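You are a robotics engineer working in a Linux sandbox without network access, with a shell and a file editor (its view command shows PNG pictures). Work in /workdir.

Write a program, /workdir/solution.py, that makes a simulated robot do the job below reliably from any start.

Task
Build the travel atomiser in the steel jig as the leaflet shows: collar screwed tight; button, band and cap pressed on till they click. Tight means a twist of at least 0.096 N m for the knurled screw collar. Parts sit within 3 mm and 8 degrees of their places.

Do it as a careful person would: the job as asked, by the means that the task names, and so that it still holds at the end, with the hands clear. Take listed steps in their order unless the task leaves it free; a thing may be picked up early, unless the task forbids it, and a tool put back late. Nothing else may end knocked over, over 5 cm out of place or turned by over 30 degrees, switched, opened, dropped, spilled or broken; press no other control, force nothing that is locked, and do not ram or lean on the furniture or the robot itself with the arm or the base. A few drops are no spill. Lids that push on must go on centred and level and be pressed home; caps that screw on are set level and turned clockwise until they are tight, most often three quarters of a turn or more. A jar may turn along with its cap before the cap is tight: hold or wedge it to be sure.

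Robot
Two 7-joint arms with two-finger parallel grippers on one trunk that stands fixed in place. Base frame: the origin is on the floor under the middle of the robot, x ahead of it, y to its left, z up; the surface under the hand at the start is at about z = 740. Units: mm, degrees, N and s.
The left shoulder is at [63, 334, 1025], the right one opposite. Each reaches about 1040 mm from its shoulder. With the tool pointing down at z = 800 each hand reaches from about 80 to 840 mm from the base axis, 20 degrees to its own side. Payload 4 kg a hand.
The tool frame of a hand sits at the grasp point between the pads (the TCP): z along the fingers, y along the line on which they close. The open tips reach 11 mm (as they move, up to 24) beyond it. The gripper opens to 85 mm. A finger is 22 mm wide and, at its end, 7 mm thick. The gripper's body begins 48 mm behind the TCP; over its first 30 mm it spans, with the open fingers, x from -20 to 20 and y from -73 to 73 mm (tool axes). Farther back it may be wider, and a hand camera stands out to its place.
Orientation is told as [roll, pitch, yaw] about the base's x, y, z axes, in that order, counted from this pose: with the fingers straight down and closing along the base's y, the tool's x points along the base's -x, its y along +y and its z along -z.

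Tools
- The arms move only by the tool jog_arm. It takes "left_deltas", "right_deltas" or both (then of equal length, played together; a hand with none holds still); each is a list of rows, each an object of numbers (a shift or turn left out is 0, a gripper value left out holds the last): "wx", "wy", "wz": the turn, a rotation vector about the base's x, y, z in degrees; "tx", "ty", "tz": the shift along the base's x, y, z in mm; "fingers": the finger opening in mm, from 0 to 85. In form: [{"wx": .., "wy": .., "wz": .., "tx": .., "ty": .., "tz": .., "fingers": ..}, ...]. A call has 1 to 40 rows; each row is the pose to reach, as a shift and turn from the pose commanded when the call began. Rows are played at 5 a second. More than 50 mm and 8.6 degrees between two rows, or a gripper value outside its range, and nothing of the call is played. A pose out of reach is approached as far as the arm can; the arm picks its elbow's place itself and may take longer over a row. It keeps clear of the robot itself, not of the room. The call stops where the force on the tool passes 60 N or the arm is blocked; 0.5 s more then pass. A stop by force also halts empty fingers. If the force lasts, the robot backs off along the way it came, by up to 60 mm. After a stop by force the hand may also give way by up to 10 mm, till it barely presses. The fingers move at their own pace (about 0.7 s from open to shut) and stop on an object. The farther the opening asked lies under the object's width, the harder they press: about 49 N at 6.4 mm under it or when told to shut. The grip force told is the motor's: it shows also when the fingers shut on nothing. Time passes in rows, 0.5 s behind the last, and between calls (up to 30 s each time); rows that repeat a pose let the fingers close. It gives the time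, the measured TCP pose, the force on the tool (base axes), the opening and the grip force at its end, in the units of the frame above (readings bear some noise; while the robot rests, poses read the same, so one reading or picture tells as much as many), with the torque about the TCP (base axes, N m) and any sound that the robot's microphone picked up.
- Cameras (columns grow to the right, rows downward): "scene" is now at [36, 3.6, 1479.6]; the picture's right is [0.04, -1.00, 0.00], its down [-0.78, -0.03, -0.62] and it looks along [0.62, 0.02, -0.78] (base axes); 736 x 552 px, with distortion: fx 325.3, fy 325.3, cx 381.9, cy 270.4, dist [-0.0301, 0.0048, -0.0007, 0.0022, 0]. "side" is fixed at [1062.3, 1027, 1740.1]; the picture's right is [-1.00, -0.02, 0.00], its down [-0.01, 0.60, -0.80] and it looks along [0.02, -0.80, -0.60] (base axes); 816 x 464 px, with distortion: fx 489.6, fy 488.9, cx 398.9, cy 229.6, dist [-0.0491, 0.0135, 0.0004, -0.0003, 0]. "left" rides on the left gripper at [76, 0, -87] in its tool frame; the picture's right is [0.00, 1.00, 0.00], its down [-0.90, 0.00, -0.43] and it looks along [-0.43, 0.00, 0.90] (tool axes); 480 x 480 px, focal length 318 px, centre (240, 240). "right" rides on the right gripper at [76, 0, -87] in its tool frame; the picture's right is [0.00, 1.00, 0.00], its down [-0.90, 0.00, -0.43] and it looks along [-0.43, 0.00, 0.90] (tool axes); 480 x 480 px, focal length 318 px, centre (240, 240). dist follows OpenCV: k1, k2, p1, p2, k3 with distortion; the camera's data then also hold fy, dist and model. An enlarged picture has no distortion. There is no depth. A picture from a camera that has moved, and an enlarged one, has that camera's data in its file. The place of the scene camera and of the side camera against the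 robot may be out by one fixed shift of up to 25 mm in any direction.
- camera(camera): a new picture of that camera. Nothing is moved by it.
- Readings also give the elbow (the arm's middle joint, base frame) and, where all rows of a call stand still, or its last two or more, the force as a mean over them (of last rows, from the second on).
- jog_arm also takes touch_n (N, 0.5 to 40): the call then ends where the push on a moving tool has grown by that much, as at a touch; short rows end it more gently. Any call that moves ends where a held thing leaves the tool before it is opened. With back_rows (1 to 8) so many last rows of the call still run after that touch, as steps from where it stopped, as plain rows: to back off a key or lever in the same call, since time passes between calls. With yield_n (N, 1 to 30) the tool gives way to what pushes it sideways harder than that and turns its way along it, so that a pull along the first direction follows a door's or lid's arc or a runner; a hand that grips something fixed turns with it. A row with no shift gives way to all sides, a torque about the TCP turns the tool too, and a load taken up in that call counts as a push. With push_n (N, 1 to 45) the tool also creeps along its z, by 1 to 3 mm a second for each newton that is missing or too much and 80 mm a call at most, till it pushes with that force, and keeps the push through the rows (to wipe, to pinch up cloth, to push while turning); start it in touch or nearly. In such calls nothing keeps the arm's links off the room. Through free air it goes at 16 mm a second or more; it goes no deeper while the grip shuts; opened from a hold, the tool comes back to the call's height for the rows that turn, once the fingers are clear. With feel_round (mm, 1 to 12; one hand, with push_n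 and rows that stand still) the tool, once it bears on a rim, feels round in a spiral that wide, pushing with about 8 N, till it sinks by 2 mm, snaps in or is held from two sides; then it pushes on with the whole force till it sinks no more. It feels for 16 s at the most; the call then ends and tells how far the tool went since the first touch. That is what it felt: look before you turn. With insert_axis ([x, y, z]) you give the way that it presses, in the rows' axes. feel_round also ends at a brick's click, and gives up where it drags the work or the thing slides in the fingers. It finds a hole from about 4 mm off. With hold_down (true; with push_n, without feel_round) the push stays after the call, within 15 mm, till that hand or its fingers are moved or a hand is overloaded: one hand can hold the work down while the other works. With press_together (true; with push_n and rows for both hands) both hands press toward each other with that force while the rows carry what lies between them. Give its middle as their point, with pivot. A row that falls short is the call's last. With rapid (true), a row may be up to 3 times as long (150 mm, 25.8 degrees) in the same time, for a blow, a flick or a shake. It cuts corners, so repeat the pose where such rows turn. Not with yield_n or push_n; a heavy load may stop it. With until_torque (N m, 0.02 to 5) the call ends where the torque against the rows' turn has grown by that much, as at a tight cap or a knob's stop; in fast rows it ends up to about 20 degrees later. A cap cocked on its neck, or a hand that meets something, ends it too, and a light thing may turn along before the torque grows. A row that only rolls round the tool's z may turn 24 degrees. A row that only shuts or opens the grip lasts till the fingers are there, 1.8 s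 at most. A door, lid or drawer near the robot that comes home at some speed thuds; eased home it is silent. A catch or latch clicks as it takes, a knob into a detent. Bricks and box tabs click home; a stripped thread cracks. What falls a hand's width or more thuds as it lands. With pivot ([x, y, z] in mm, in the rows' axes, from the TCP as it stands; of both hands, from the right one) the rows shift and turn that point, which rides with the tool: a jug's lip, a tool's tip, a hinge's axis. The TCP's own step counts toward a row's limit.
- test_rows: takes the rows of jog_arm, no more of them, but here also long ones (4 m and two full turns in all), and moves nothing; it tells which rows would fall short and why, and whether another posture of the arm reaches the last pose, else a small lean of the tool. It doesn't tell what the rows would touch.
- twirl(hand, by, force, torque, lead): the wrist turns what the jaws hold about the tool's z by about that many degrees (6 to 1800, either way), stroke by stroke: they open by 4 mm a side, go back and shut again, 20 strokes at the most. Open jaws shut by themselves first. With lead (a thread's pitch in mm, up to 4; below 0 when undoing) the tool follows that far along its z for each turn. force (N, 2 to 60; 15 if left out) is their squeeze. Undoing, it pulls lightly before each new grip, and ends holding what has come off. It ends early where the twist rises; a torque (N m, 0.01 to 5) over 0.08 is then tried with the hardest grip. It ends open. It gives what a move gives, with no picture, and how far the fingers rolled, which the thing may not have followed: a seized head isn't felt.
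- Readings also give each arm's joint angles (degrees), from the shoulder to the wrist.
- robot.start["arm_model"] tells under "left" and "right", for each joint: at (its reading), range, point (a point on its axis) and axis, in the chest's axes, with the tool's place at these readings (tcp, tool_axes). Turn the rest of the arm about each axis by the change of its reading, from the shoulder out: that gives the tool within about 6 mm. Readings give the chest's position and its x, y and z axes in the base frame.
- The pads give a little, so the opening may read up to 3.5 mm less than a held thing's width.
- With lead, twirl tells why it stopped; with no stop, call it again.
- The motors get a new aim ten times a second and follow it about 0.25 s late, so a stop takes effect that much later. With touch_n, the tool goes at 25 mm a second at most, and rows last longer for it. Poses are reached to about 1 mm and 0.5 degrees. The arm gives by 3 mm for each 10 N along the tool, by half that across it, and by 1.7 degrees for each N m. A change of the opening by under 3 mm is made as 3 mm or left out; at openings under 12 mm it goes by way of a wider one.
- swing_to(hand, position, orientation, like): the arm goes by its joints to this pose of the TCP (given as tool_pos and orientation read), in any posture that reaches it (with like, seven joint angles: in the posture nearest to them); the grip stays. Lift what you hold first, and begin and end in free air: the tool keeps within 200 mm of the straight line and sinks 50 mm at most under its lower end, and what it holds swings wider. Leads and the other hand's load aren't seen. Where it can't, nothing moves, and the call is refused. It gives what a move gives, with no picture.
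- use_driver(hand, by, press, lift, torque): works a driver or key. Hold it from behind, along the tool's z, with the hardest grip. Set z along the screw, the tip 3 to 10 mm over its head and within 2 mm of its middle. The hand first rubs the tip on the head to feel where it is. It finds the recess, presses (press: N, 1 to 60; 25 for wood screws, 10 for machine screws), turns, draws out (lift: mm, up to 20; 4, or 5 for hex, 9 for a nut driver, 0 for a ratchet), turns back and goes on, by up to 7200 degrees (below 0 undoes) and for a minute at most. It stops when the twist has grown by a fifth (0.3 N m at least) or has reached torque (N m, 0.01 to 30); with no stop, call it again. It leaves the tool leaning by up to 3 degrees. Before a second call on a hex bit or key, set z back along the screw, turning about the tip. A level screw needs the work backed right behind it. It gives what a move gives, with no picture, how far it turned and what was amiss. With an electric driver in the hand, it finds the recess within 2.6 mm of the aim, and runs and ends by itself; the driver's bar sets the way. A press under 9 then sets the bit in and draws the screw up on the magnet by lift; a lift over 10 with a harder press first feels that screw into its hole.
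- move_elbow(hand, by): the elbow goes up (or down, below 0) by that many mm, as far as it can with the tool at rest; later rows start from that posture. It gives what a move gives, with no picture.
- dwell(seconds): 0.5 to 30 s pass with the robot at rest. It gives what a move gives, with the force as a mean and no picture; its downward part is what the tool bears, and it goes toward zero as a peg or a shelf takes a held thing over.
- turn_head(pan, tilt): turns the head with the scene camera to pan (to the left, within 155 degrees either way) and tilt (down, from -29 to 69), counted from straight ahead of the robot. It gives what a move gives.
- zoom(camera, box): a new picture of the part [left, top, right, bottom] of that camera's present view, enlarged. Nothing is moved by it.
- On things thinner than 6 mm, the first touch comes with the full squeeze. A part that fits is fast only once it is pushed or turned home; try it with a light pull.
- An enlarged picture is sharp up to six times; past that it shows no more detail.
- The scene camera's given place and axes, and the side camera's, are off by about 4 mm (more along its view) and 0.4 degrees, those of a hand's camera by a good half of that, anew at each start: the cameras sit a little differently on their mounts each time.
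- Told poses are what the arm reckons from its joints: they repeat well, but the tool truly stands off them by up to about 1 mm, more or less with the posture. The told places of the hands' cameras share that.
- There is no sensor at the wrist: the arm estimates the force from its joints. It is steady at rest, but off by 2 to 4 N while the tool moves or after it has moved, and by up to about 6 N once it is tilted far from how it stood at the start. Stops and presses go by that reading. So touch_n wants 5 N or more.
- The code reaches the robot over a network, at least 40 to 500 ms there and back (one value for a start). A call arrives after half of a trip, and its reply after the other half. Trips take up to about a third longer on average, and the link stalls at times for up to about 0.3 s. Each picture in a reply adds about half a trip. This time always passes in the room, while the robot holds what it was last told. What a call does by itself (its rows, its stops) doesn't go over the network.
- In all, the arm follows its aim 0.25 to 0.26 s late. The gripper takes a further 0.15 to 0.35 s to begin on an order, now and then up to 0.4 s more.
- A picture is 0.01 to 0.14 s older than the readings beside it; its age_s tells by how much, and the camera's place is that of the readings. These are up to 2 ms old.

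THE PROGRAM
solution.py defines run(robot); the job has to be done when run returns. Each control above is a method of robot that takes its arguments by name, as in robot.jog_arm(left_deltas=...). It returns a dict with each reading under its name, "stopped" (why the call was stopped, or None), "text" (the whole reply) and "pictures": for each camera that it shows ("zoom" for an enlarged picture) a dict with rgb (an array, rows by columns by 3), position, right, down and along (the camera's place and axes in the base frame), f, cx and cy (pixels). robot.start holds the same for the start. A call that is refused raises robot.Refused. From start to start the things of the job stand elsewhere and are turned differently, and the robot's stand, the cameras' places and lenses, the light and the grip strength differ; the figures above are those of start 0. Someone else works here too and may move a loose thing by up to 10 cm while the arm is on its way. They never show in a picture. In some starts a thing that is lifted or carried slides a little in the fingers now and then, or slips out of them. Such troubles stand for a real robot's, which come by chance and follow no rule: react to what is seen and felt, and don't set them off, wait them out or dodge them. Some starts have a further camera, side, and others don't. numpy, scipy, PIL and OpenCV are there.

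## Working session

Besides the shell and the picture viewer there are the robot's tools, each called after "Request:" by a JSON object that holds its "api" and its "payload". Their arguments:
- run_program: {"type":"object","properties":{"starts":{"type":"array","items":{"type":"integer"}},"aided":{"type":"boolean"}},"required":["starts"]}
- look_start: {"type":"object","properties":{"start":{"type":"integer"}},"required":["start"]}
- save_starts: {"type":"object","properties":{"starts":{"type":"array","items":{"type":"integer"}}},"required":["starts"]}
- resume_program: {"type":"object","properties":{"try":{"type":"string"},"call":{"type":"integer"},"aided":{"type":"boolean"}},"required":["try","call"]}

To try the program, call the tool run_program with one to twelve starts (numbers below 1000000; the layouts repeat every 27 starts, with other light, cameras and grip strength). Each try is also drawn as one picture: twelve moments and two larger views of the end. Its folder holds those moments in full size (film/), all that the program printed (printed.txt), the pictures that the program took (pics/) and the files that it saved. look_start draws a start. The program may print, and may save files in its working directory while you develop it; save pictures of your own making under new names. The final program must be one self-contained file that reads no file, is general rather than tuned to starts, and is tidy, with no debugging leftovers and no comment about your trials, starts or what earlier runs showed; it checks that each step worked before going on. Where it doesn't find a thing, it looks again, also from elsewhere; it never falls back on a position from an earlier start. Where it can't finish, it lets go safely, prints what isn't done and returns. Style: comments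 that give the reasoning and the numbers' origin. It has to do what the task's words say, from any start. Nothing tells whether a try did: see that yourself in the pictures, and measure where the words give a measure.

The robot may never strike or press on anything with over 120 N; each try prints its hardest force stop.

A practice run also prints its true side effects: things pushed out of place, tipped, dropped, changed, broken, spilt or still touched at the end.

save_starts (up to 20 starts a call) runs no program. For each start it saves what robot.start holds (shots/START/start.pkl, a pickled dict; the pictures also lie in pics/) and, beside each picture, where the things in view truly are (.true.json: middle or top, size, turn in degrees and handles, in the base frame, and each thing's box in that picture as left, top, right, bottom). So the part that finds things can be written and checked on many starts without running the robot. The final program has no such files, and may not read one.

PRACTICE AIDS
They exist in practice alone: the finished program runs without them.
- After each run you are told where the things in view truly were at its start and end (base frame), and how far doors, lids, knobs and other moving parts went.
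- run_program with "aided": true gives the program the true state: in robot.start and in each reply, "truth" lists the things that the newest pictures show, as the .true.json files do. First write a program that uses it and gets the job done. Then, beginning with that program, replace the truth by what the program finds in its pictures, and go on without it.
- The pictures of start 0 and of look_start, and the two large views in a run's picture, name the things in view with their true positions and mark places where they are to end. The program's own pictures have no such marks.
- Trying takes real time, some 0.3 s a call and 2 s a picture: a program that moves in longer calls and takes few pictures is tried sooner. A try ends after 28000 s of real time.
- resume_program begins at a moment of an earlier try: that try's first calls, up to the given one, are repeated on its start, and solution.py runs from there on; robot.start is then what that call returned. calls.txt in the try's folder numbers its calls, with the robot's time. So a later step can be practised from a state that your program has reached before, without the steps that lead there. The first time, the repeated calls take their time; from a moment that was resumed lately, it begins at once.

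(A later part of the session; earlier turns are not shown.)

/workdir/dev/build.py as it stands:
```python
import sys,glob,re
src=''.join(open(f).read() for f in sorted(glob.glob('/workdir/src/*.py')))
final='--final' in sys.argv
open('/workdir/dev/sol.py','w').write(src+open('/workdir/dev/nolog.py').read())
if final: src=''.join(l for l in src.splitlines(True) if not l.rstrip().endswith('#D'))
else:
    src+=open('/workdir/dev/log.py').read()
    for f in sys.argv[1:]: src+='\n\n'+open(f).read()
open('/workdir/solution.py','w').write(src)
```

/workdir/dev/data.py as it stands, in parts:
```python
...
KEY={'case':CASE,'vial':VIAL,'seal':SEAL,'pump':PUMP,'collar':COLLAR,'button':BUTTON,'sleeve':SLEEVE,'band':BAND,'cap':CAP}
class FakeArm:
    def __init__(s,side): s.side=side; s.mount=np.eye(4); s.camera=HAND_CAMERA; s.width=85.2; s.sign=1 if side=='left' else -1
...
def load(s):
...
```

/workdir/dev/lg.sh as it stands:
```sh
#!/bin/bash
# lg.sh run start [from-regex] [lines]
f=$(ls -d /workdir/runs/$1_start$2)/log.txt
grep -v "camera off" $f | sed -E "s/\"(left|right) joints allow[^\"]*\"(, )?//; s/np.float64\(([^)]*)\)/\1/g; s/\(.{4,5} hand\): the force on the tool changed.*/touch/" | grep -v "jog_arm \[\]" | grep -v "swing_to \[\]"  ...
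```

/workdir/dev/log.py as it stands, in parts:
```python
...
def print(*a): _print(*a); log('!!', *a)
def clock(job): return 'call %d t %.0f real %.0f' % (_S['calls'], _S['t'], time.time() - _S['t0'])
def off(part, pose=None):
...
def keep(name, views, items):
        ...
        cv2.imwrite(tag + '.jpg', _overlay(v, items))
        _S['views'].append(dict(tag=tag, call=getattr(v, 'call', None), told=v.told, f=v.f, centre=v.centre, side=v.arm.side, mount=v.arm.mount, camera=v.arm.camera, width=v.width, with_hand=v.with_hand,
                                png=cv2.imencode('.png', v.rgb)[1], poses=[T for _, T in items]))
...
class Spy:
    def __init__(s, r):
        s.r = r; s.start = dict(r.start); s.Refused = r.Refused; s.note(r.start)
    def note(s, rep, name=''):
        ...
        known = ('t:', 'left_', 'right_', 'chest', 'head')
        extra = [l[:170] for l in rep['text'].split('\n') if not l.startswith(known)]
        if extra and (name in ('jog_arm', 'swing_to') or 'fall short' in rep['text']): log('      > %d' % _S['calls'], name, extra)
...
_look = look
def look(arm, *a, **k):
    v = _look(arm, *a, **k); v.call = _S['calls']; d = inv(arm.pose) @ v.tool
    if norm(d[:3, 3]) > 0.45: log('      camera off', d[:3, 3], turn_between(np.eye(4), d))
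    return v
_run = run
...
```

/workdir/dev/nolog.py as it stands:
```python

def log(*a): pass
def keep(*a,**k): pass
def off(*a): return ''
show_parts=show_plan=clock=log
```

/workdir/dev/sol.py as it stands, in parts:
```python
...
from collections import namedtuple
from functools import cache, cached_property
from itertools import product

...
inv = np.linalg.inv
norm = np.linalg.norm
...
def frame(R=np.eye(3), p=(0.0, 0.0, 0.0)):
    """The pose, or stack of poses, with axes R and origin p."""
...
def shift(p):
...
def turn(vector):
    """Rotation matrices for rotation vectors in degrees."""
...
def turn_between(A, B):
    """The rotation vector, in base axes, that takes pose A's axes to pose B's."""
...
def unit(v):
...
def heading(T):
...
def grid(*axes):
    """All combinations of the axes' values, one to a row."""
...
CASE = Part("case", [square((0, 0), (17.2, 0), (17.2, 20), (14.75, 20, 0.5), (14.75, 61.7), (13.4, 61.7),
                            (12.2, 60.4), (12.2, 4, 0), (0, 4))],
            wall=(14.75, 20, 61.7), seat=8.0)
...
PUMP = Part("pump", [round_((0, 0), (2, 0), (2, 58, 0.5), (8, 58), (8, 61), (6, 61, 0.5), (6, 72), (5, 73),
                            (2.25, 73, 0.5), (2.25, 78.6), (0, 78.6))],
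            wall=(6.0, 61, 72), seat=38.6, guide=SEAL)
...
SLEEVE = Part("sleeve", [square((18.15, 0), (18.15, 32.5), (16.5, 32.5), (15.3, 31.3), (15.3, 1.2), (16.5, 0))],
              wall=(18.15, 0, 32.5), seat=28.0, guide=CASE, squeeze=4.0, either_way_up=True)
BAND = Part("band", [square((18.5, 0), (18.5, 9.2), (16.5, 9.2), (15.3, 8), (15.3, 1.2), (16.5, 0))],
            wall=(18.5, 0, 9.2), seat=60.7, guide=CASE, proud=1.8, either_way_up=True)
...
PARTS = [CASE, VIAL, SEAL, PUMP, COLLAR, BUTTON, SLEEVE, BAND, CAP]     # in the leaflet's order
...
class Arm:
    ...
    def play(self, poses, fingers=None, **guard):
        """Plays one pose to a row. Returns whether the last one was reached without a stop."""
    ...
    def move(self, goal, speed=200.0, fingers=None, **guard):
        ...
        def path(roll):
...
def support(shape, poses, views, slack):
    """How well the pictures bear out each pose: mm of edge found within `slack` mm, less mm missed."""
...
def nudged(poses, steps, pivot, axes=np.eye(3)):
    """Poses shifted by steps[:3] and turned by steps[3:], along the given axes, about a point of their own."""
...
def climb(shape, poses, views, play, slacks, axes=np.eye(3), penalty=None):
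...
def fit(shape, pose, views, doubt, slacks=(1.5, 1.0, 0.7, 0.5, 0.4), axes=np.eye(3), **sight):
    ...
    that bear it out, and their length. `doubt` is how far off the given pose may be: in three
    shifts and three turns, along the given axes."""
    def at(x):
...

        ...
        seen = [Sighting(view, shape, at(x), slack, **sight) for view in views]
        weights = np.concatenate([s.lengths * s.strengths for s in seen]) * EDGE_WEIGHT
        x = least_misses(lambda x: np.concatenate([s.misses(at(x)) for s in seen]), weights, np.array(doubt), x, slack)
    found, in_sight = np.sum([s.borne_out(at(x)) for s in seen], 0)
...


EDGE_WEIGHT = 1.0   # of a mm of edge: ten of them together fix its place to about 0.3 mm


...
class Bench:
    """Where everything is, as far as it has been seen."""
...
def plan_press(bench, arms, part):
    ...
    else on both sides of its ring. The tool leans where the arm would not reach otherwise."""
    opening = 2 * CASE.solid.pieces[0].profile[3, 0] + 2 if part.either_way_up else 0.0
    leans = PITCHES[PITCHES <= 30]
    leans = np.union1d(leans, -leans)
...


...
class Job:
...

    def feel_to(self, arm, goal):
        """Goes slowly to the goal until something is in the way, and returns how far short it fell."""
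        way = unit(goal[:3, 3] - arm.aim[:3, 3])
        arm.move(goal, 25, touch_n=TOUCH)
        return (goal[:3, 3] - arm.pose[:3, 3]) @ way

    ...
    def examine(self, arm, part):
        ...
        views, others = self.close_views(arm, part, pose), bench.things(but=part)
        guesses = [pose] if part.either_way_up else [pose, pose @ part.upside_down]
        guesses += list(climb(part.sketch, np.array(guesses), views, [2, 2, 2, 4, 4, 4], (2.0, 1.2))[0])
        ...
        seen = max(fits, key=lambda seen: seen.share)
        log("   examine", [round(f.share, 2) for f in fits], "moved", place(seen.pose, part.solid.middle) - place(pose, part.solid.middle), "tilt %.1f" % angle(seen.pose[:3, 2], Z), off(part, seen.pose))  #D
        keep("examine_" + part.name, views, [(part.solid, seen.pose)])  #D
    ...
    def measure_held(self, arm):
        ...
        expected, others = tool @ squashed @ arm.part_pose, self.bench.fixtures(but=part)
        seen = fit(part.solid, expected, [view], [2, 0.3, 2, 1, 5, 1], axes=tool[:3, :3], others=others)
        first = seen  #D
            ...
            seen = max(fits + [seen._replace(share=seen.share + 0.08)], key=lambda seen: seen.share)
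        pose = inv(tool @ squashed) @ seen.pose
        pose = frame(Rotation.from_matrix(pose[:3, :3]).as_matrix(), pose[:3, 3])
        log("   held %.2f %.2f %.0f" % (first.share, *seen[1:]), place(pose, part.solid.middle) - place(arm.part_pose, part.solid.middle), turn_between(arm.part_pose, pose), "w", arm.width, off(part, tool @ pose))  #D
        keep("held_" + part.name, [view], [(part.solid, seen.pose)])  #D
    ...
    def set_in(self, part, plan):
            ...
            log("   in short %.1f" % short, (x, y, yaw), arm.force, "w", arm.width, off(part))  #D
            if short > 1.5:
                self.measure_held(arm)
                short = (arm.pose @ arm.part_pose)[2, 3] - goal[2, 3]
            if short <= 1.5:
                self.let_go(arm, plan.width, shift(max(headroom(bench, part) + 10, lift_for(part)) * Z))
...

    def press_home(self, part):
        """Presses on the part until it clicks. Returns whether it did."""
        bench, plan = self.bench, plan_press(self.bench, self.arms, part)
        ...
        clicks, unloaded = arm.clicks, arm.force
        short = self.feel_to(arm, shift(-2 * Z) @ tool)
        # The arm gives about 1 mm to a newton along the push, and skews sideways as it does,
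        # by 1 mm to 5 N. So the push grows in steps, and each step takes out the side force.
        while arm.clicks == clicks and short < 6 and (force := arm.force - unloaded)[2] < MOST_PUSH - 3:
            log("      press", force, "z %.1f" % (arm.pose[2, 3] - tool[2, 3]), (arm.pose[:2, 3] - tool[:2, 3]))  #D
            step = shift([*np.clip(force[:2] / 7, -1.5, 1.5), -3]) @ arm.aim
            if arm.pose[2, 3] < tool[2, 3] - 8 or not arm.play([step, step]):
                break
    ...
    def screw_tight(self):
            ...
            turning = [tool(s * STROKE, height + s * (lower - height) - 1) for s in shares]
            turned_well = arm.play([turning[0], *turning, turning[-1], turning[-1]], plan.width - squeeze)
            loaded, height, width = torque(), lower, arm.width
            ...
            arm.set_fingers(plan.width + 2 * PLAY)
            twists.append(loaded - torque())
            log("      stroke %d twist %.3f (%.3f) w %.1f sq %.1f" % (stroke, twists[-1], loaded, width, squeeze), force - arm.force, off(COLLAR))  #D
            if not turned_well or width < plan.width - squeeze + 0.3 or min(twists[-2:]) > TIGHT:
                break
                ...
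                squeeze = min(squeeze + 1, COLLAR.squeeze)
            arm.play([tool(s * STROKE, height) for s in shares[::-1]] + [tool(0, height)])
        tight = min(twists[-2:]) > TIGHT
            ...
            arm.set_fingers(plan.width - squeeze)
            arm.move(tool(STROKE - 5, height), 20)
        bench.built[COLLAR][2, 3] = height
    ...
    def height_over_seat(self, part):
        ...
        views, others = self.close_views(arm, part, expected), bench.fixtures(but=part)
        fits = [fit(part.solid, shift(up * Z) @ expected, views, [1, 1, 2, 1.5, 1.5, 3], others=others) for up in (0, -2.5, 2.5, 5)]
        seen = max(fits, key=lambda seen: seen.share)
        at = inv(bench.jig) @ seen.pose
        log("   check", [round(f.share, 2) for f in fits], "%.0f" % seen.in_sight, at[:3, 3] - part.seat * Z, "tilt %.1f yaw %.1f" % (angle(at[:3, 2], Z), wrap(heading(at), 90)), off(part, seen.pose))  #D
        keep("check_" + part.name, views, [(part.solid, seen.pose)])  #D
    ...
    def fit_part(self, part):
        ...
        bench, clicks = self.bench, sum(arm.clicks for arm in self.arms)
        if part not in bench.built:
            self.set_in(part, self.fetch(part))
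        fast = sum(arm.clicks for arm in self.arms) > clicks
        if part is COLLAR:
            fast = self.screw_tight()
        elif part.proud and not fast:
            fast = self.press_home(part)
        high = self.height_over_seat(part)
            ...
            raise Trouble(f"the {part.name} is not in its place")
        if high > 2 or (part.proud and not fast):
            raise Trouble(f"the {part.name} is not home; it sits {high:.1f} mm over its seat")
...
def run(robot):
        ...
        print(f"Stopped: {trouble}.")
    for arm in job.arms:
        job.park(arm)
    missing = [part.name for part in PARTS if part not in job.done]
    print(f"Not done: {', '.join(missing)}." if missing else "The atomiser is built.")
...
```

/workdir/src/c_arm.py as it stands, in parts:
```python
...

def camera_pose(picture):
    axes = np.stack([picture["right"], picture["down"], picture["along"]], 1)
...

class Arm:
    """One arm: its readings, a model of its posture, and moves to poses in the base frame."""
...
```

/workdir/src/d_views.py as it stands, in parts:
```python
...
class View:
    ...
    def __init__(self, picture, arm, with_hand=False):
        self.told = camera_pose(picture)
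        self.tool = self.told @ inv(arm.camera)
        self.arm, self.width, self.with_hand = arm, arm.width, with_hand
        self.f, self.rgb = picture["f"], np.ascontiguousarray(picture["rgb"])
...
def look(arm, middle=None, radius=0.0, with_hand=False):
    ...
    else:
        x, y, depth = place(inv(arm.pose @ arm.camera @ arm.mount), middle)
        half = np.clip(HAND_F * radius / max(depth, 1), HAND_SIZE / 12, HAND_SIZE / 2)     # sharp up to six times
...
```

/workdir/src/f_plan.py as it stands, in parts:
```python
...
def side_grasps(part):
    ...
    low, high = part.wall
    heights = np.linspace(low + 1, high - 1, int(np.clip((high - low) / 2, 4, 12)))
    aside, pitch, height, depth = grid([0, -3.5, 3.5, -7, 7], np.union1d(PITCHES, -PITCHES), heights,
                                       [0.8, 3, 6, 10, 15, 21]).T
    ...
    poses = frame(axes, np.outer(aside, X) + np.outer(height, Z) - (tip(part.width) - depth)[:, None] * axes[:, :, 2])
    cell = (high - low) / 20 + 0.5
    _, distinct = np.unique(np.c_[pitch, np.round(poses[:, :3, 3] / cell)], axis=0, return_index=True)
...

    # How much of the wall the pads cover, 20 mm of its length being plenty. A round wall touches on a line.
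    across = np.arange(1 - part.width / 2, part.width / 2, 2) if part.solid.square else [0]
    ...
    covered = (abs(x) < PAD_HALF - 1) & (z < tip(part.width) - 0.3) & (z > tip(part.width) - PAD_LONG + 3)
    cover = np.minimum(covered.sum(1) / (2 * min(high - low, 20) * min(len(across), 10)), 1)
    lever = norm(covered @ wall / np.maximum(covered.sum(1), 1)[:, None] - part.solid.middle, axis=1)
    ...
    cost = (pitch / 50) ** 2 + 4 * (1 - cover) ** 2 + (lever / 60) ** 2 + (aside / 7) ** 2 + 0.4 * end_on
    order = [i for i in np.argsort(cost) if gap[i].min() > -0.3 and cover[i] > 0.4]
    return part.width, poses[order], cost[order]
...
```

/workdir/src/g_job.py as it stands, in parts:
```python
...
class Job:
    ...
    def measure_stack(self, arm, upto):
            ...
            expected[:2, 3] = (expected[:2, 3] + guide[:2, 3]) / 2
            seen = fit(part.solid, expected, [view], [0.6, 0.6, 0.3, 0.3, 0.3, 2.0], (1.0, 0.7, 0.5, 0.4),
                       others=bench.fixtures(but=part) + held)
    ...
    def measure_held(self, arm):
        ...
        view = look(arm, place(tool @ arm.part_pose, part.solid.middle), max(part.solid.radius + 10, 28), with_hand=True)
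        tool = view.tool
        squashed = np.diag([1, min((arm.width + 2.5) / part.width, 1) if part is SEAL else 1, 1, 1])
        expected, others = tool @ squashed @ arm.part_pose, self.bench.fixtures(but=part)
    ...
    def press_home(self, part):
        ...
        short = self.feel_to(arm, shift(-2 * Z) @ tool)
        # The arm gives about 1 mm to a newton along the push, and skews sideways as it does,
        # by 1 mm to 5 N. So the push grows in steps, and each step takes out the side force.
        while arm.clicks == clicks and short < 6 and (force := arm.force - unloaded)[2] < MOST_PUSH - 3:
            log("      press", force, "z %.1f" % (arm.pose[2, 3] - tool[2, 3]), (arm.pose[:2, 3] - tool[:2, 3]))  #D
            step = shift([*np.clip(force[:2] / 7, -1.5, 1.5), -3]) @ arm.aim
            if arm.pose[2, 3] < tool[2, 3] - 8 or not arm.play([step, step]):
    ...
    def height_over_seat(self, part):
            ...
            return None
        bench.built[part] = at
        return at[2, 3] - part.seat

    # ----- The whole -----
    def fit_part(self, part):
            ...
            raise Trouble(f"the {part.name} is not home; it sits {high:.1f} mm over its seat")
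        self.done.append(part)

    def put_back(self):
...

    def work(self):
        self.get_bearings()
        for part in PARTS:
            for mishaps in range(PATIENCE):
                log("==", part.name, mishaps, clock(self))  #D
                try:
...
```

```bash
cd /workdir; tail -1 runs/024_start3/log.txt; tail -2 runs/024_start3/calls.txt; python - <<'E'
import re
def sub(f,a,b,n=1):
    s=open(f).read(); assert a in s,(f,a); open(f,'w').write(s.replace(a,b,n))
s=open('src/c_arm.py').read()
a=s.index('def camera_pose'); b=s.index('class Arm:')
s=s[:a]+s[b:]
s=re.sub(r'        self.camera = inv.*\n','',s)
open('src/c_arm.py','w').write(s)
sub('src/d_views.py','''        self.told = camera_pose(picture)
        self.tool = self.told @ inv(arm.camera)
''','''        # The camera's place is reckoned from the tool's, since that is what the arm is steered by.
        # The place that comes with the picture differs from it by up to 2 mm.
        self.tool, self.told = arm.pose, arm.pose @ HAND_CAMERA
''')
sub('src/d_views.py','arm.pose @ arm.camera @ arm.mount','arm.pose @ HAND_CAMERA @ arm.mount')
sub('src/g_job.py',"        tool = view.tool\n","")
sub('src/g_job.py',"for part in PARTS:\n            for mishaps","for part in PARTS[len(self.done):]:\n            for mishaps")
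sub('src/g_job.py',"""    def work(self):
        self.get_bearings()
""","""    def work(self):
        if not resume(self):  #D
            self.get_bearings()  #D
        # self.get_bearings()  #F
""")
sub('src/f_plan.py','''    cover = np.minimum(covered.sum(1) / (2 * min(high - low, 20) * min(len(across), 10)), 1)''','''    cover = np.minimum(covered.sum(1) / (2 * min(high - low, 16) * min(len(across), 10)), 1)''')
sub('src/f_plan.py','20 mm of its length being plenty','16 mm of its length being plenty')
sub('src/f_plan.py','cover[i] > 0.4]','cover[i] > 0.33]')
sub('src/f_plan.py','''    heights = np.linspace(low + 1, high - 1, int(np.clip((high - low) / 2, 4, 12)))
''','''    heights = np.union1d(np.linspace(low + 1, high - 1, int(np.clip((high - low) / 2, 4, 12))), [max(high - 4.5, low + 1)])
''')
sub('src/f_plan.py','cell = (high - low) / 20 + 0.5','cell = min((high - low) / 20 + 0.5, 2)')
# press: hold the place, not the force
sub('src/g_job.py','''        # The arm gives about 1 mm to a newton along the push, and skews sideways as it does,
        # by 1 mm to 5 N. So the push grows in steps, and each step takes out the side force.
''','''        # The arm gives about 1 mm to a newton along the push, and skews sideways as it does,
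        # which would tip the parts. So the push grows in steps, and each step takes out the skew.
''')
sub('src/g_job.py','step = shift([*np.clip(force[:2] / 7, -1.5, 1.5), -3]) @ arm.aim','step = shift([*np.clip(tool[:2, 3] - arm.pose[:2, 3] + force[:2] / 10, -1.5, 1.5), -3]) @ arm.aim')
sub('src/g_job.py','''        bench.built[part] = at
        return at[2, 3] - part.seat
''','''        bench.built[part] = at
        return at[2, 3] - part.seat
''')
sub('src/g_job.py','''        self.done.append(part)
''','''        bench.built[part] = frame(turn(heading(bench.built[part]) * Z), (*bench.built[part][:2, 3], part.seat))
        self.done.append(part)
''')
sub('src/g_job.py','[0.6, 0.6, 0.3, 0.3, 0.3, 2.0]','[0.6, 0.6, 0, 0, 0, 2.0]')
s=open('dev/log.py').read()
s=s.replace(", camera=v.arm.camera","")
s=s.replace("""    v = _look(arm, *a, **k); v.call = _S['calls']; d = inv(arm.pose) @ v.tool
    if norm(d[:3, 3]) > 0.45: log('      camera off', d[:3, 3], turn_between(np.eye(4), d))
""","""    v = _look(arm, *a, **k); v.call = _S['calls']
""")
s=s.replace("if not l.startswith(known)]","if not l.startswith(known) and 'joints allow' not in l]")
s=s.replace("s.r = r; s.start = dict(r.start);","s.r = r; s.start = dict(r.start); RESUME and s.start.setdefault('arm_model', pickle.load(open('/workdir/shots/0/start.pkl', 'rb'))['arm_model']);")
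s=s.replace("def clock(job): return","""RESUME = None
def resume(job):
    if not RESUME: return False
    st = pickle.load(open(RESUME, 'rb')); N = {p.name: p for p in PARTS}
    job.bench = b = Bench(st['board'], st['leaflet']); job.surveys = st['surveys']; _S['calls'] = st['calls']
    b.loose = {N[n]: T for n, T in st['loose'].items()}; b.built = {N[n]: T for n, T in st['built'].items()}; job.done = [N[n] for n in st['done']]
    for a, d in zip(job.arms, st['arms']): a.__dict__.update(d); a.part = N.get(a.part)
    return True
def clock(job):
    if job:
        b = job.bench
        pickle.dump(dict(board=b.board, leaflet=b.leaflet, surveys=job.surveys, calls=_S['calls'], loose={p.name: T for p, T in b.loose.items()}, built={p.name: T for p, T in b.built.items()}, done=[p.name for p in job.done],
                         arms=[{**{k: v for k, v in a.__dict__.items() if k != 'robot'}, 'part': a.part and a.part.name} for a in job.arms]), open('state_%d.pkl' % _S['calls'], 'wb'))
    return""")
open('dev/log.py','w').write(s)
sub('dev/nolog.py','show_parts=','resume=show_parts=')
s=open('dev/build.py').read()
s=s.replace("if final: src=''.join(l for l in src.splitlines(True) if not l.rstrip().endswith('#D'))","if final: src=''.join(re.sub(r'# (.*)  #F$',r'\\1',l) for l in src.splitlines(True) if not l.rstrip().endswith('#D'))")
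s=s.replace("for f in sys.argv[1:]: src+='\\n\\n'+open(f).read()","for f in sys.argv[1:]: src+='\\n\\n'+(open(f).read() if f.endswith('.py') else 'RESUME = %r\\n'%('/workdir/'+f))")
open('dev/build.py','w').write(s)
s=open('dev/data.py').read()
s=s.replace("class FakeArm:","""_View=View
def View(pic,arm,with_hand=False):
    arm.pose=frame(Rotation.from_matrix(np.stack([pic['right'],pic['down'],pic['along']],1)).as_matrix(),pic['position'])@inv(HAND_CAMERA)
    return _View(pic,arm,with_hand)
def kept(run,pat):
    out=[]
    for d in pickle.load(open(f'/workdir/runs/{run}/views.pkl','rb')):
        if re.search(pat,d['tag']):
            a=FakeArm(d['side']); a.mount=d['mount']; a.width=d['width']; a.pose=d['told']@inv(HAND_CAMERA)
            v=_View(dict(f=d['f'],cx=d['centre'][0]+.5,cy=d['centre'][1]+.5,rgb=cv2.imdecode(d['png'],1)),a,d['with_hand']); v.tag=d['tag']; v.poses=d['poses']; v.call=d['call']; out.append(v)
    return out
def state(run,call=None):
    fs=sorted(glob.glob(f'/workdir/runs/{run}/state_*.pkl'),key=lambda f:int(f.split('_')[-1][:-4]))
    st=pickle.load(open([f for f in fs if call is None or int(f.split('_')[-1][:-4])<=call][-1],'rb')); N={p.name:p for p in PARTS}
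    b=Bench(st['board'],st['leaflet']); b.loose={N[n]:T for n,T in st['loose'].items()}; b.built={N[n]:T for n,T in st['built'].items()}
    class R: start=pickle.load(open('/workdir/shots/0/start.pkl','rb'))
    arms=[Arm(R,'left'),Arm(R,'right')]
    for a,d in zip(arms,st['arms']): a.__dict__.update(d); a.part=N.get(a.part)
    return b,arms
class FakeArm:""")
open('dev/data.py','w').write(s)
E
python dev/mont.py tmp/o.png 4 400 $(ls runs/024_start3/k*held_pump.jpg | head -3) $(ls runs/024_start3/k*stack.jpg | sed -n 4p) $(ls runs/024_start3/k*check_vial.jpg | head -2) $(ls runs/024_start0/k*held_vial.jpg | head -2)
```

```text
end call 1201 t 2118 real 2526
1200 2112.6 s test_rows
1201 2117.8 s jog_arm
```

View /workdir/tmp/o.png

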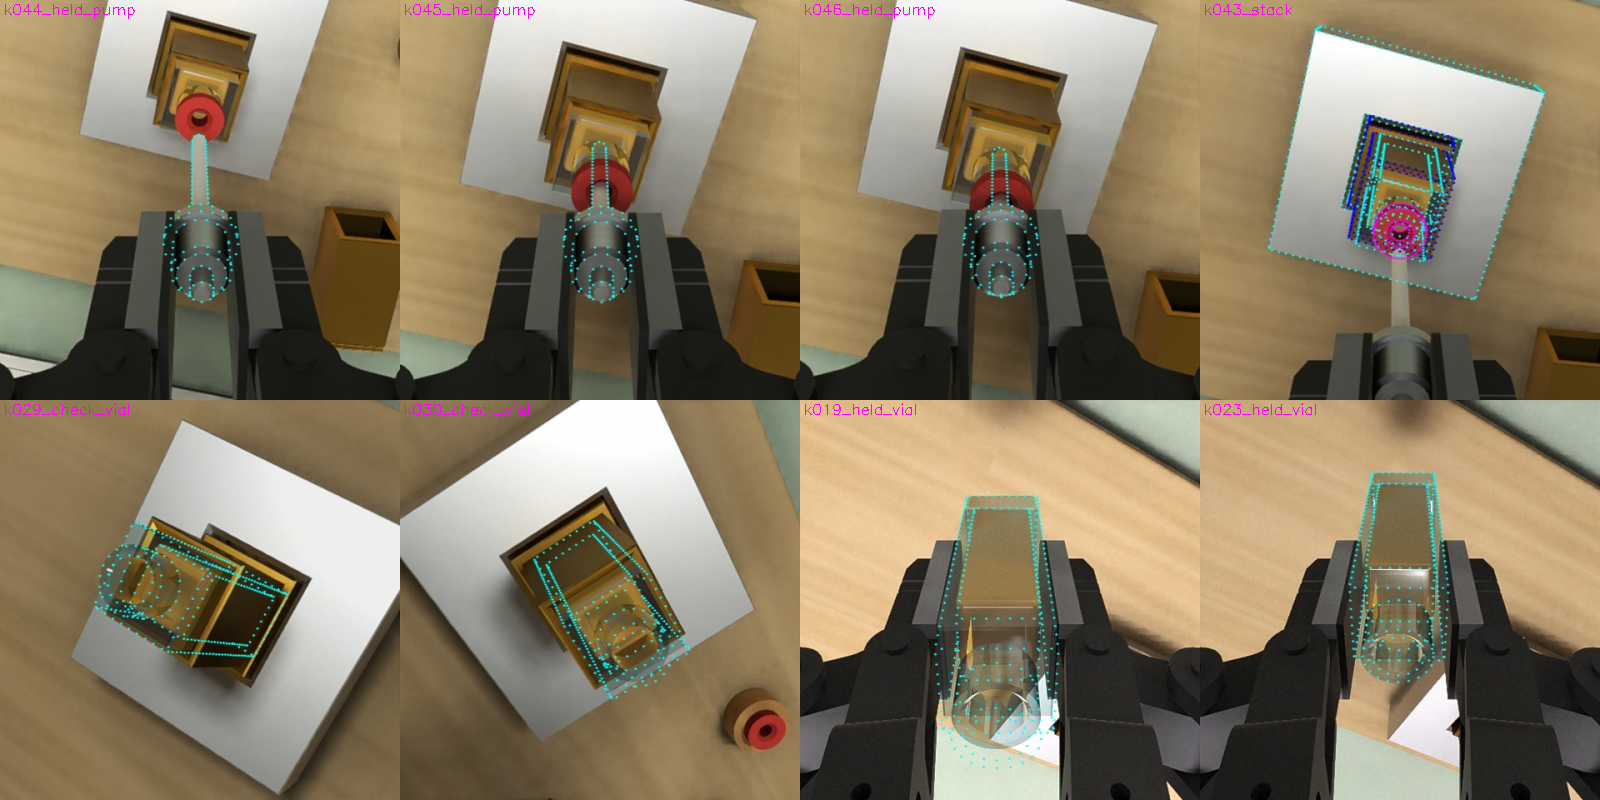

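```bash
cd /workdir; cat > dev/ed.py <<'E'
def sub(f,a,b,n=1):
    f='/workdir/src/'+{'a':'a_geometry','b':'b_things','c':'c_arm','d':'d_views','e':'e_bench','f':'f_plan','g':'g_job'}[f]+'.py' if len(f)==1 else f
    s=open(f).read(); assert a in s,(f,a); open(f,'w').write(s.replace(a,b,n))
def between(f,a,b,new):
    f='/workdir/src/'+{'a':'a_geometry','b':'b_things','c':'c_arm','d':'d_views','e':'e_bench','f':'f_plan','g':'g_job'}[f]+'.py' if len(f)==1 else f
    s=open(f).read(); i=s.index(a); j=s.index(b,i) if b else len(s); open(f,'w').write(s[:i]+new+s[j:])
E
python - <<'E'
import sys; sys.path.insert(0,'dev')
from ed import *
sub('d','''EDGE_WEIGHT = 1.0   # of a mm of edge: ten of them together fix its place to about 0.3 mm
''','''def best_fit(part, pose, steps, views, doubt, axes=np.eye(3), others=()):
    """The best fit of a part, starting from the pose and from the likeliest of the given steps away from it."""
    tried = nudged(pose, steps, part.solid.middle, axes)
    likely = tried[np.argsort(-support(part.sketch, tried, views, 1.8))[:8]]
    likely = climb(part.sketch, likely, views, 0.6 * np.array(doubt), (1.8, 1.0), axes)[0][:3]
    fits = [fit(part.solid, guess, views, doubt, axes=axes, others=others) for guess in [pose, *likely]]
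    log("      fits", [round(f.share, 2) for f in fits])  #D
    # Between near equals the given pose is the likelier one.
    return max(fits, key=lambda seen: seen.share + 0.04 * (seen is fits[0]))
''')
sub('d',''' * EDGE_WEIGHT
''','''
''')
sub('d','''    shifts and three turns, along the given axes."""''','''    shifts and three turns, along the given axes. Against that, each mm of edge weighs as one
    reading that is good to a mm."""''')
between('g','        guesses = [pose] if part.either_way_up','        log("   examine"','''        near = np.arange(-15, 16, 2.5)
        seen = max((best_fit(part, guess, grid(near, near, near, [0], [0], [0]), views, [3, 3, 3, 6, 6, 6], others=others)
                    for guess in ([pose] if part.either_way_up else [pose, pose @ part.upside_down])), key=lambda seen: seen.share)
''')
sub('g','log("   examine", [round(f.share, 2) for f in fits],','log("   examine %.2f" % seen.share,')
between('g','        seen = fit(part.solid, expected, [view], [2, 0.3, 2, 1, 5, 1]','        pose = inv(tool @ squashed)','''        slides = grid(np.arange(-14, 15, 2), [0], np.arange(-8, 31, 2), [0], np.arange(-40, 41, 5), [0])
        seen = best_fit(part, expected, slides, [view], [2, 0.3, 2, 1, 5, 1], tool[:3, :3], others)
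''')
sub('g','"   held %.2f %.2f %.0f" % (first.share, *seen[1:])','"   held %.2f %.0f" % seen[1:]')
between('g','        fits = [fit(part.solid, shift(up * Z)','        at = inv(bench.jig) @ seen.pose','''        rises = grid([0], [0], np.arange(-5, headroom(bench, part), 1.0), [0], [0], [0])
        seen = best_fit(part, expected, rises, views, [1, 1, 2, 1.5, 1.5, 3], others=others)
''')
sub('g','log("   check", [round(f.share, 2) for f in fits], "%.0f" % seen.in_sight,','log("   check %.2f %.0f" % seen[1:],')
sub('g','''    def feel_to(self, arm, goal):
        """Goes slowly to the goal until something is in the way, and returns how far short it fell."""
        way = unit(goal[:3, 3] - arm.aim[:3, 3])
        arm.move(goal, 25, touch_n=TOUCH)
''','''    def feel_to(self, arm, goal, touch=TOUCH):
        """Goes slowly to the goal until something is in the way, and returns how far short it fell."""
        way = unit(goal[:3, 3] - arm.aim[:3, 3])
        arm.move(goal, 25, touch_n=touch)
''')
sub('g','''            if short > 1.5:
                self.measure_held(arm)
''','''            while short > 2 and part is PUMP:  #D
                before, short = short, self.feel_to(arm, shift(-1.5 * Z) @ tool, 16) - 1.5  #D
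                log("   in short %.1f again" % short, arm.force, off(part))  #D
                if short > before - 2:  #D
                    break  #D
            if short > 2:
                self.measure_held(arm)
''')
sub('g','            if short <= 1.5:','            if short <= 2:')
sub('g','turning[-1], turning[-1]], plan.width - squeeze)','turning[-1], turning[-1]], plan.width - squeeze, until_torque=0.2)\n            log("      turned", turned_well, "%.0f" % norm(turn_between(turning[0], arm.pose)), arm.torque * 100)  #D\n            turned_well = turned_well or "torque" in arm.stopped')
sub('g','''            twists.append(loaded - torque())
''','''            twists.append(loaded - torque())
            arm.aim = arm.pose
''')
sub('g','''            arm.play([tool(s * STROKE, height) for s in shares[::-1]] + [tool(0, height)])''','''            reached = norm(turn_between(turning[0], arm.pose))
            arm.play([tool(s * reached, height) for s in shares[::-1]] + [tool(0, height)])''')
sub('g','arm.move(tool(STROKE - 5, height), 20)','arm.move(tool(norm(turn_between(turning[0], arm.pose)) - 5, height), 20)')
sub('g','''        if part not in bench.built:
            self.set_in(part, self.fetch(part))
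''','''        if part not in bench.built:
            self.set_in(part, self.fetch(part))
        elif not part.proud:
            self.press_home(part, 20)
''')
sub('g','''    def press_home(self, part):
        """Presses on the part until it clicks. Returns whether it did."""''','''    def press_home(self, part, most):
        """Presses on the part until it clicks, with the given force at most. Returns whether it did."""''')
sub('g','fast = self.press_home(part)','fast = self.press_home(part, MOST_PUSH)')
sub('g','''        short = self.feel_to(arm, shift(-2 * Z) @ tool)
        # The arm''','''        seated = tool[2, 3] - bench.built[part][2, 3] + part.seat
        short = self.feel_to(arm, shift(-2 * Z) @ tool)
        # The arm''')
sub('g','< MOST_PUSH - 3:','< most - 3:')
sub('g','if arm.pose[2, 3] < tool[2, 3] - 8 or','if arm.pose[2, 3] < seated - 6 or')
sub('g','if high > 2 or','if high > 2.5 or')
sub('f','''    opening = 2 * CASE.solid.pieces[0].profile[3, 0] + 2 if part.either_way_up else 0.0
''','''    opening = {CASE: 24.0, SLEEVE: 31.5, BAND: 31.5}.get(part, 0.0)     # the last two clear the case by 1 mm a side
''')
sub('g','''    for arm in job.arms:
        job.park(arm)
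''','''    job.clear_away()
''')
sub('g','''    def work(self):''','''    def clear_away(self):
        """Lets go of everything and takes the hands out of the way, as far as that can be done."""
        for step in (self.put_back, *(partial(self.park, arm) for arm in self.arms)):
            try:
                step()
            except (Trouble, self.robot.Refused) as trouble:
                print(f"While clearing away: {trouble}.")

    def work(self):''')
sub('a','cached_property\n','cached_property, partial\n')
sub('/workdir/dev/log.py',"real %.0f' % (_S['calls'], _S['t'], time.time() - _S['t0'])","real %.0f cpu %.0f' % (_S['calls'], _S['t'], time.time() - _S['t0'], time.process_time())")
E
python dev/build.py; python -c "import solution"; rm -f log.txt
```

```text
(no output)
```

Request:
{"api": "run_program", "payload": {"starts": [1,2,11,12,18,7], "aided": true}}

```text
start 1: the program ran to its end; ended at 2282 s after 1226 calls; force stops 0; side effects: none; picture: runs/025_start1/film.png
truly, at the start (base frame, mm): square atomiser case middle [663.0, -111.0, 783.0], turned 1.0 degrees; square refill vial middle [564.0, -46.0, 792.0], turned -71.0 degrees; neck seal middle [715.0, -110.0, 764.0], turned 90.0 degrees; atomiser pump middle [610.0, 160.0, 795.0], turned 90.0 degrees; leather case sleeve middle [522.0, -146.0, 763.0], turned 141.0 degrees; knurled screw collar middle [677.0, 246.0, 749.0], turned 5.0 degrees; spray button middle [689.0, 197.0, 759.0], turned 108.0 degrees; copper trim band middle [715.0, -180.0, 756.0], turned 90.0 degrees; tall atomiser cap middle [663.0, 75.0, 769.0], turned -1.0 degrees; atomiser leaflet middle [382.0, 32.0, 873.0], turned 89.0 degrees; atomiser parts board middle [655.0, -10.0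, 777.0], turned 90.0 degrees; steel atomiser jig middle [685.0, -10.0, 764.0], turned 90.0 degrees
truly, at the end (base frame, mm): square atomiser case middle [686.0, -10.0, 791.0], turned -4.0 degrees; square refill vial middle [687.0, -11.0, 804.0], turned -94.0 degrees; neck seal middle [738.0, -8.0, 761.0], turned 94.0 degrees; atomiser pump middle [773.0, -11.0, 753.0], turned -112.0 degrees; leather case sleeve middle [522.0, -146.0, 763.0], turned 141.0 degrees; knurled screw collar middle [687.0, -11.0, 846.0], turned 97.0 degrees; spray button middle [690.0, 197.0, 759.0], turned 107.0 degrees; copper trim band middle [715.0, -180.0, 756.0], turned 90.0 degrees; tall atomiser cap middle [626.0, -130.0, 783.0], turned -90.0 degrees
At the pump: the pump does not go in; it stops 58 mm short.
At the pump: the pump is not where it was seen.
At the pump: the pump does not go in; it stops 58 mm short.
At the pump: the pump does not go in; it stops 76 mm short.
At the collar: the collar is not home; it sits 1.7 mm over its seat.
At the collar: the collar is not home; it sits 1.6 mm over its seat.
At the collar: the collar is not home; it sits 1.4 mm over its seat.
At the collar: the collar is not home; it sits 1.2 mm over its seat.
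At the collar: the collar is not home; it sits 1.2 mm over its seat.
At the collar: the collar is not home; it sits 1.5 mm over its seat.
At the collar: the collar is not home; it sits 1.3 mm over its seat.
Stopped: the collar could not be fitted.
Not done: collar, button, sleeve, band, cap.

start 2: the program ran to its end; ended at 665 s after 394 calls; force stops 0; side effects: none; picture: runs/025_start2/film.png
truly, at the start (base frame, mm): square atomiser case middle [578.0, -170.0, 783.0], turned -3.0 degrees; square refill vial middle [552.0, 108.0, 792.0], turned -120.0 degrees; neck seal middle [715.0, -110.0, 764.0], turned 90.0 degrees; atomiser pump middle [610.0, 160.0, 795.0], turned 90.0 degrees; leather case sleeve middle [521.0, -99.0, 762.0], turned -115.0 degrees; knurled screw collar middle [650.0, 235.0, 751.0], turned -38.0 degrees; spray button middle [572.0, 223.0, 747.0], turned -172.0 degrees; copper trim band middle [635.0, -273.0, 744.0], turned -41.0 degrees; tall atomiser cap middle [628.0, 84.0, 769.0], turned 2.0 degrees; atomiser leaflet middle [390.0, -10.0, 873.0], turned 90.0 degrees; atomiser parts board middle [655.0, -10.0, 777.0], turned 90.0 degrees; steel atomiser jig middle [685.0, -10.0, 764.0], turned 90.0 degrees
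truly, at the end (base frame, mm): square atomiser case middle [686.0, -11.0, 791.0], turned 0.0 degrees; square refill vial middle [686.0, -11.0, 804.0], turned -90.0 degrees; neck seal middle [686.0, -11.0, 844.0], turned -148.0 degrees; atomiser pump middle [686.0, -11.0, 830.0], turned 124.0 degrees; leather case sleeve middle [521.0, -99.0, 762.0], turned -115.0 degrees; knurled screw collar middle [686.0, -11.0, 852.0], turned -103.0 degrees; spray button middle [572.0, 223.0, 747.0], turned -172.0 degrees; copper trim band middle [635.0, -273.0, 744.0], turned -41.0 degrees; tall atomiser cap middle [628.0, 84.0, 769.0], turned 1.0 degrees
At the neck seal: the neck seal slipped out of the fingers.
At the neck seal: the neck seal is not where it was seen.
At the collar: no hand can turn the collar.
At the collar: no hand can turn the collar.
At the collar: no hand can turn the collar.
At the collar: no hand can turn the collar.
At the collar: no hand can turn the collar.
At the collar: no hand can turn the collar.
At the collar: no hand can turn the collar.
Stopped: the collar could not be fitted.
Not done: collar, button, sleeve, band, cap.

start 11: the program ran to its end; ended at 1480 s after 845 calls; force stops 0; side effects: none; picture: runs/025_start11/film.png
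truly, at the start (base frame, mm): square atomiser case middle [555.0, -89.0, 756.0], turned -133.0 degrees; square refill vial middle [657.0, 88.0, 792.0], turned 0.0 degrees; neck seal middle [765.0, -10.0, 764.0], turned 90.0 degrees; atomiser pump middle [660.0, 260.0, 795.0], turned 90.0 degrees; leather case sleeve middle [630.0, -112.0, 768.0], turned 95.0 degrees; knurled screw collar middle [604.0, 342.0, 749.0], turned 113.0 degrees; spray button middle [644.0, 319.0, 747.0], turned 75.0 degrees; copper trim band middle [737.0, -146.0, 752.0], turned -149.0 degrees; tall atomiser cap middle [597.0, 51.0, 769.0], turned 180.0 degrees; atomiser leaflet middle [426.0, 61.0, 873.0], turned 89.0 degrees; atomiser parts board middle [705.0, 90.0, 777.0], turned 90.0 degrees; steel atomiser jig middle [735.0, 90.0, 764.0], turned 90.0 degrees
truly, at the end (base frame, mm): square atomiser case middle [779.0, 230.0, 768.0], turned 168.0 degrees; square refill vial middle [657.0, 88.0, 792.0], turned 0.0 degrees; neck seal middle [765.0, -10.0, 764.0], turned 90.0 degrees; atomiser pump middle [660.0, 260.0, 795.0], turned 90.0 degrees; leather case sleeve middle [630.0, -112.0, 768.0], turned 95.0 degrees; knurled screw collar middle [604.0, 342.0, 749.0], turned 113.0 degrees; spray button middle [644.0, 319.0, 747.0], turned 75.0 degrees; copper trim band middle [737.0, -147.0, 752.0], turned -149.0 degrees; tall atomiser cap middle [597.0, 51.0, 769.0], turned 180.0 degrees
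At the case: the case slipped out of the fingers.
At the case: the case slipped out of the fingers.
At the case: the case slipped out of the fingers.
At the case: there is no way to take hold of the case.
At the case: there is no way to take hold of the case.
At the case: the case slipped out of the fingers.
At the case: there is no way to take hold of the case.
Stopped: the case could not be fitted.
Not done: case, vial, neck seal, pump, collar, button, sleeve, band, cap.

start 12: the program ran to its end; ended at 819 s after 454 calls; force stops 0; side effects: none; picture: runs/025_start12/film.png
truly, at the start (base frame, mm): square atomiser case middle [704.0, -180.0, 783.0], turned 11.0 degrees; square refill vial middle [556.0, 138.0, 763.0], turned -174.0 degrees; neck seal middle [765.0, -160.0, 764.0], turned 90.0 degrees; atomiser pump middle [660.0, 110.0, 795.0], turned 90.0 degrees; leather case sleeve middle [634.0, -31.0, 768.0], turned -139.0 degrees; knurled screw collar middle [716.0, -256.0, 761.0], turned 126.0 degrees; spray button middle [659.0, 176.0, 747.0], turned -49.0 degrees; copper trim band middle [625.0, -294.0, 752.0], turned 130.0 degrees; tall atomiser cap middle [610.0, -219.0, 769.0], turned -19.0 degrees; atomiser leaflet middle [437.0, -34.0, 873.0], turned 92.0 degrees; atomiser parts board middle [705.0, -60.0, 777.0], turned 90.0 degrees; steel atomiser jig middle [735.0, -60.0, 764.0], turned 90.0 degrees
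truly, at the end (base frame, mm): square atomiser case middle [735.0, -70.0, 788.0], turned 90.0 degrees; square refill vial middle [734.0, -82.0, 792.0], turned -90.0 degrees; atomiser pump middle [660.0, 110.0, 795.0], turned 90.0 degrees; leather case sleeve middle [634.0, -31.0, 768.0], turned -139.0 degrees; knurled screw collar middle [612.0, -107.0, 763.0], turned 0.0 degrees; spray button middle [659.0, 176.0, 747.0], turned -49.0 degrees; copper trim band middle [625.0, -294.0, 752.0], turned 129.0 degrees; tall atomiser cap middle [610.0, -219.0, 769.0], turned -16.0 degrees
At the neck seal: the neck seal does not go in; it stops 3 mm short.
At the neck seal: the neck seal slipped out of the fingers.
At the neck seal: the neck seal was not found.
At the neck seal: the neck seal was not found.
At the neck seal: the neck seal was not found.
At the neck seal: the neck seal was not found.
At the neck seal: the collar slipped out of the fingers.
Stopped: the neck seal could not be fitted.
Not done: neck seal, pump, collar, button, sleeve, band, cap.

start 18: the program ran to its end; ended at 1665 s after 766 calls; force stops 0; side effects: none; picture: runs/025_start18/film.png
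truly, at the start (base frame, mm): square atomiser case middle [785.0, 208.0, 775.0], turned -149.0 degrees; square refill vial middle [661.0, -118.0, 792.0], turned 73.0 degrees; neck seal middle [585.0, 110.0, 764.0], turned -90.0 degrees; atomiser pump middle [690.0, -160.0, 795.0], turned -90.0 degrees; leather case sleeve middle [718.0, 95.0, 768.0], turned -19.0 degrees; knurled screw collar middle [627.0, -177.0, 761.0], turned -35.0 degrees; spray button middle [653.0, -220.0, 747.0], turned 161.0 degrees; copper trim band middle [628.0, 106.0, 756.0], turned -103.0 degrees; tall atomiser cap middle [768.0, -177.0, 765.0], turned 0.0 degrees; steel atomiser jig middle [615.0, 10.0, 764.0], turned -90.0 degrees; atomiser parts board middle [645.0, 10.0, 777.0], turned -90.0 degrees
truly, at the end (base frame, mm): square atomiser case middle [615.0, 9.0, 791.0], turned 88.0 degrees; square refill vial middle [615.0, 9.0, 804.0], turned 90.0 degrees; neck seal middle [611.0, 34.0, 782.0], turned 153.0 degrees; atomiser pump middle [615.0, 10.0, 825.0], turned 13.0 degrees; leather case sleeve middle [718.0, 95.0, 768.0], turned -19.0 degrees; knurled screw collar middle [615.0, 9.0, 846.0], turned -91.0 degrees; spray button middle [653.0, -220.0, 747.0], turned 161.0 degrees; copper trim band middle [628.0, 106.0, 756.0], turned -103.0 degrees; tall atomiser cap middle [770.0, -177.0, 765.0], turned 0.0 degrees; purple t-shirt middle [495.0, 762.0, 766.0], its own corners (two of the hem, then the upper outer ends) [[440.0, 739.0, 746.0], [466.0, 786.0, 742.0], [504.0, 728.0, 741.0], [494.0, 908.0, 747.0]], the middle of its top edge [535.0, 800.0, 742.0], 20% lying open
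At the collar: the collar is not home; it sits 0.9 mm over its seat.
At the collar: the collar is not home; it sits 1.0 mm over its seat.
At the collar: the collar is not home; it sits 1.3 mm over its seat.
At the collar: the collar is not home; it sits 1.0 mm over its seat.
At the collar: the collar is not home; it sits 0.8 mm over its seat.
At the collar: the collar is not home; it sits 1.4 mm over its seat.
At the collar: the collar is not home; it sits 1.0 mm over its seat.
Stopped: the collar could not be fitted.
Not done: collar, button, sleeve, band, cap.

start 7: the program ran to its end; ended at 1996 s after 891 calls; force stops 0; side effects: none; picture: runs/025_start7/film.png
truly, at the start (base frame, mm): square atomiser case middle [514.0, 57.0, 769.0], turned -91.0 degrees; square refill vial middle [501.0, 99.0, 775.0], turned -91.0 degrees; neck seal middle [715.0, -60.0, 764.0], turned 90.0 degrees; atomiser pump middle [610.0, 210.0, 795.0], turned 90.0 degrees; leather case sleeve middle [519.0, -28.0, 758.0], turned 102.0 degrees; knurled screw collar middle [603.0, 279.0, 749.0], turned 101.0 degrees; spray button middle [680.0, 110.0, 759.0], turned -28.0 degrees; copper trim band middle [571.0, -229.0, 744.0], turned -66.0 degrees; tall atomiser cap middle [657.0, -56.0, 769.0], turned -23.0 degrees; atomiser leaflet middle [398.0, 46.0, 873.0], turned 90.0 degrees; steel atomiser jig middle [685.0, 40.0, 764.0], turned 90.0 degrees; atomiser parts board middle [655.0, 40.0, 777.0], turned 90.0 degrees
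truly, at the end (base frame, mm): square atomiser case middle [685.0, 40.0, 791.0], turned 175.0 degrees; square refill vial middle [685.0, 40.0, 804.0], turned 174.0 degrees; neck seal middle [685.0, 40.0, 844.0], turned -50.0 degrees; atomiser pump middle [686.0, 40.0, 831.0], turned 15.0 degrees; leather case sleeve middle [519.0, -28.0, 758.0], turned 102.0 degrees; knurled screw collar middle [685.0, 40.0, 846.0], turned 163.0 degrees; spray button middle [680.0, 110.0, 759.0], turned -28.0 degrees; copper trim band middle [571.0, -229.0, 744.0], turned -66.0 degrees; tall atomiser cap middle [657.0, -56.0, 769.0], turned -19.0 degrees
At the pump: the pump does not go in; it stops 58 mm short.
At the pump: the pump is not home; it sits 5.7 mm over its seat.
At the collar: the collar is not home; it sits 2.0 mm over its seat.
At the collar: the collar is not home; it sits 2.1 mm over its seat.
At the collar: the collar is not home; it sits 2.3 mm over its seat.
At the collar: the collar is not home; it sits 2.2 mm over its seat.
At the collar: the collar is not home; it sits 1.8 mm over its seat.
At the collar: the collar is not home; it sits 2.2 mm over its seat.
At the collar: the collar is not home; it sits 2.0 mm over its seat.
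Stopped: the collar could not be fitted.
Not done: collar, button, sleeve, band, cap.
```

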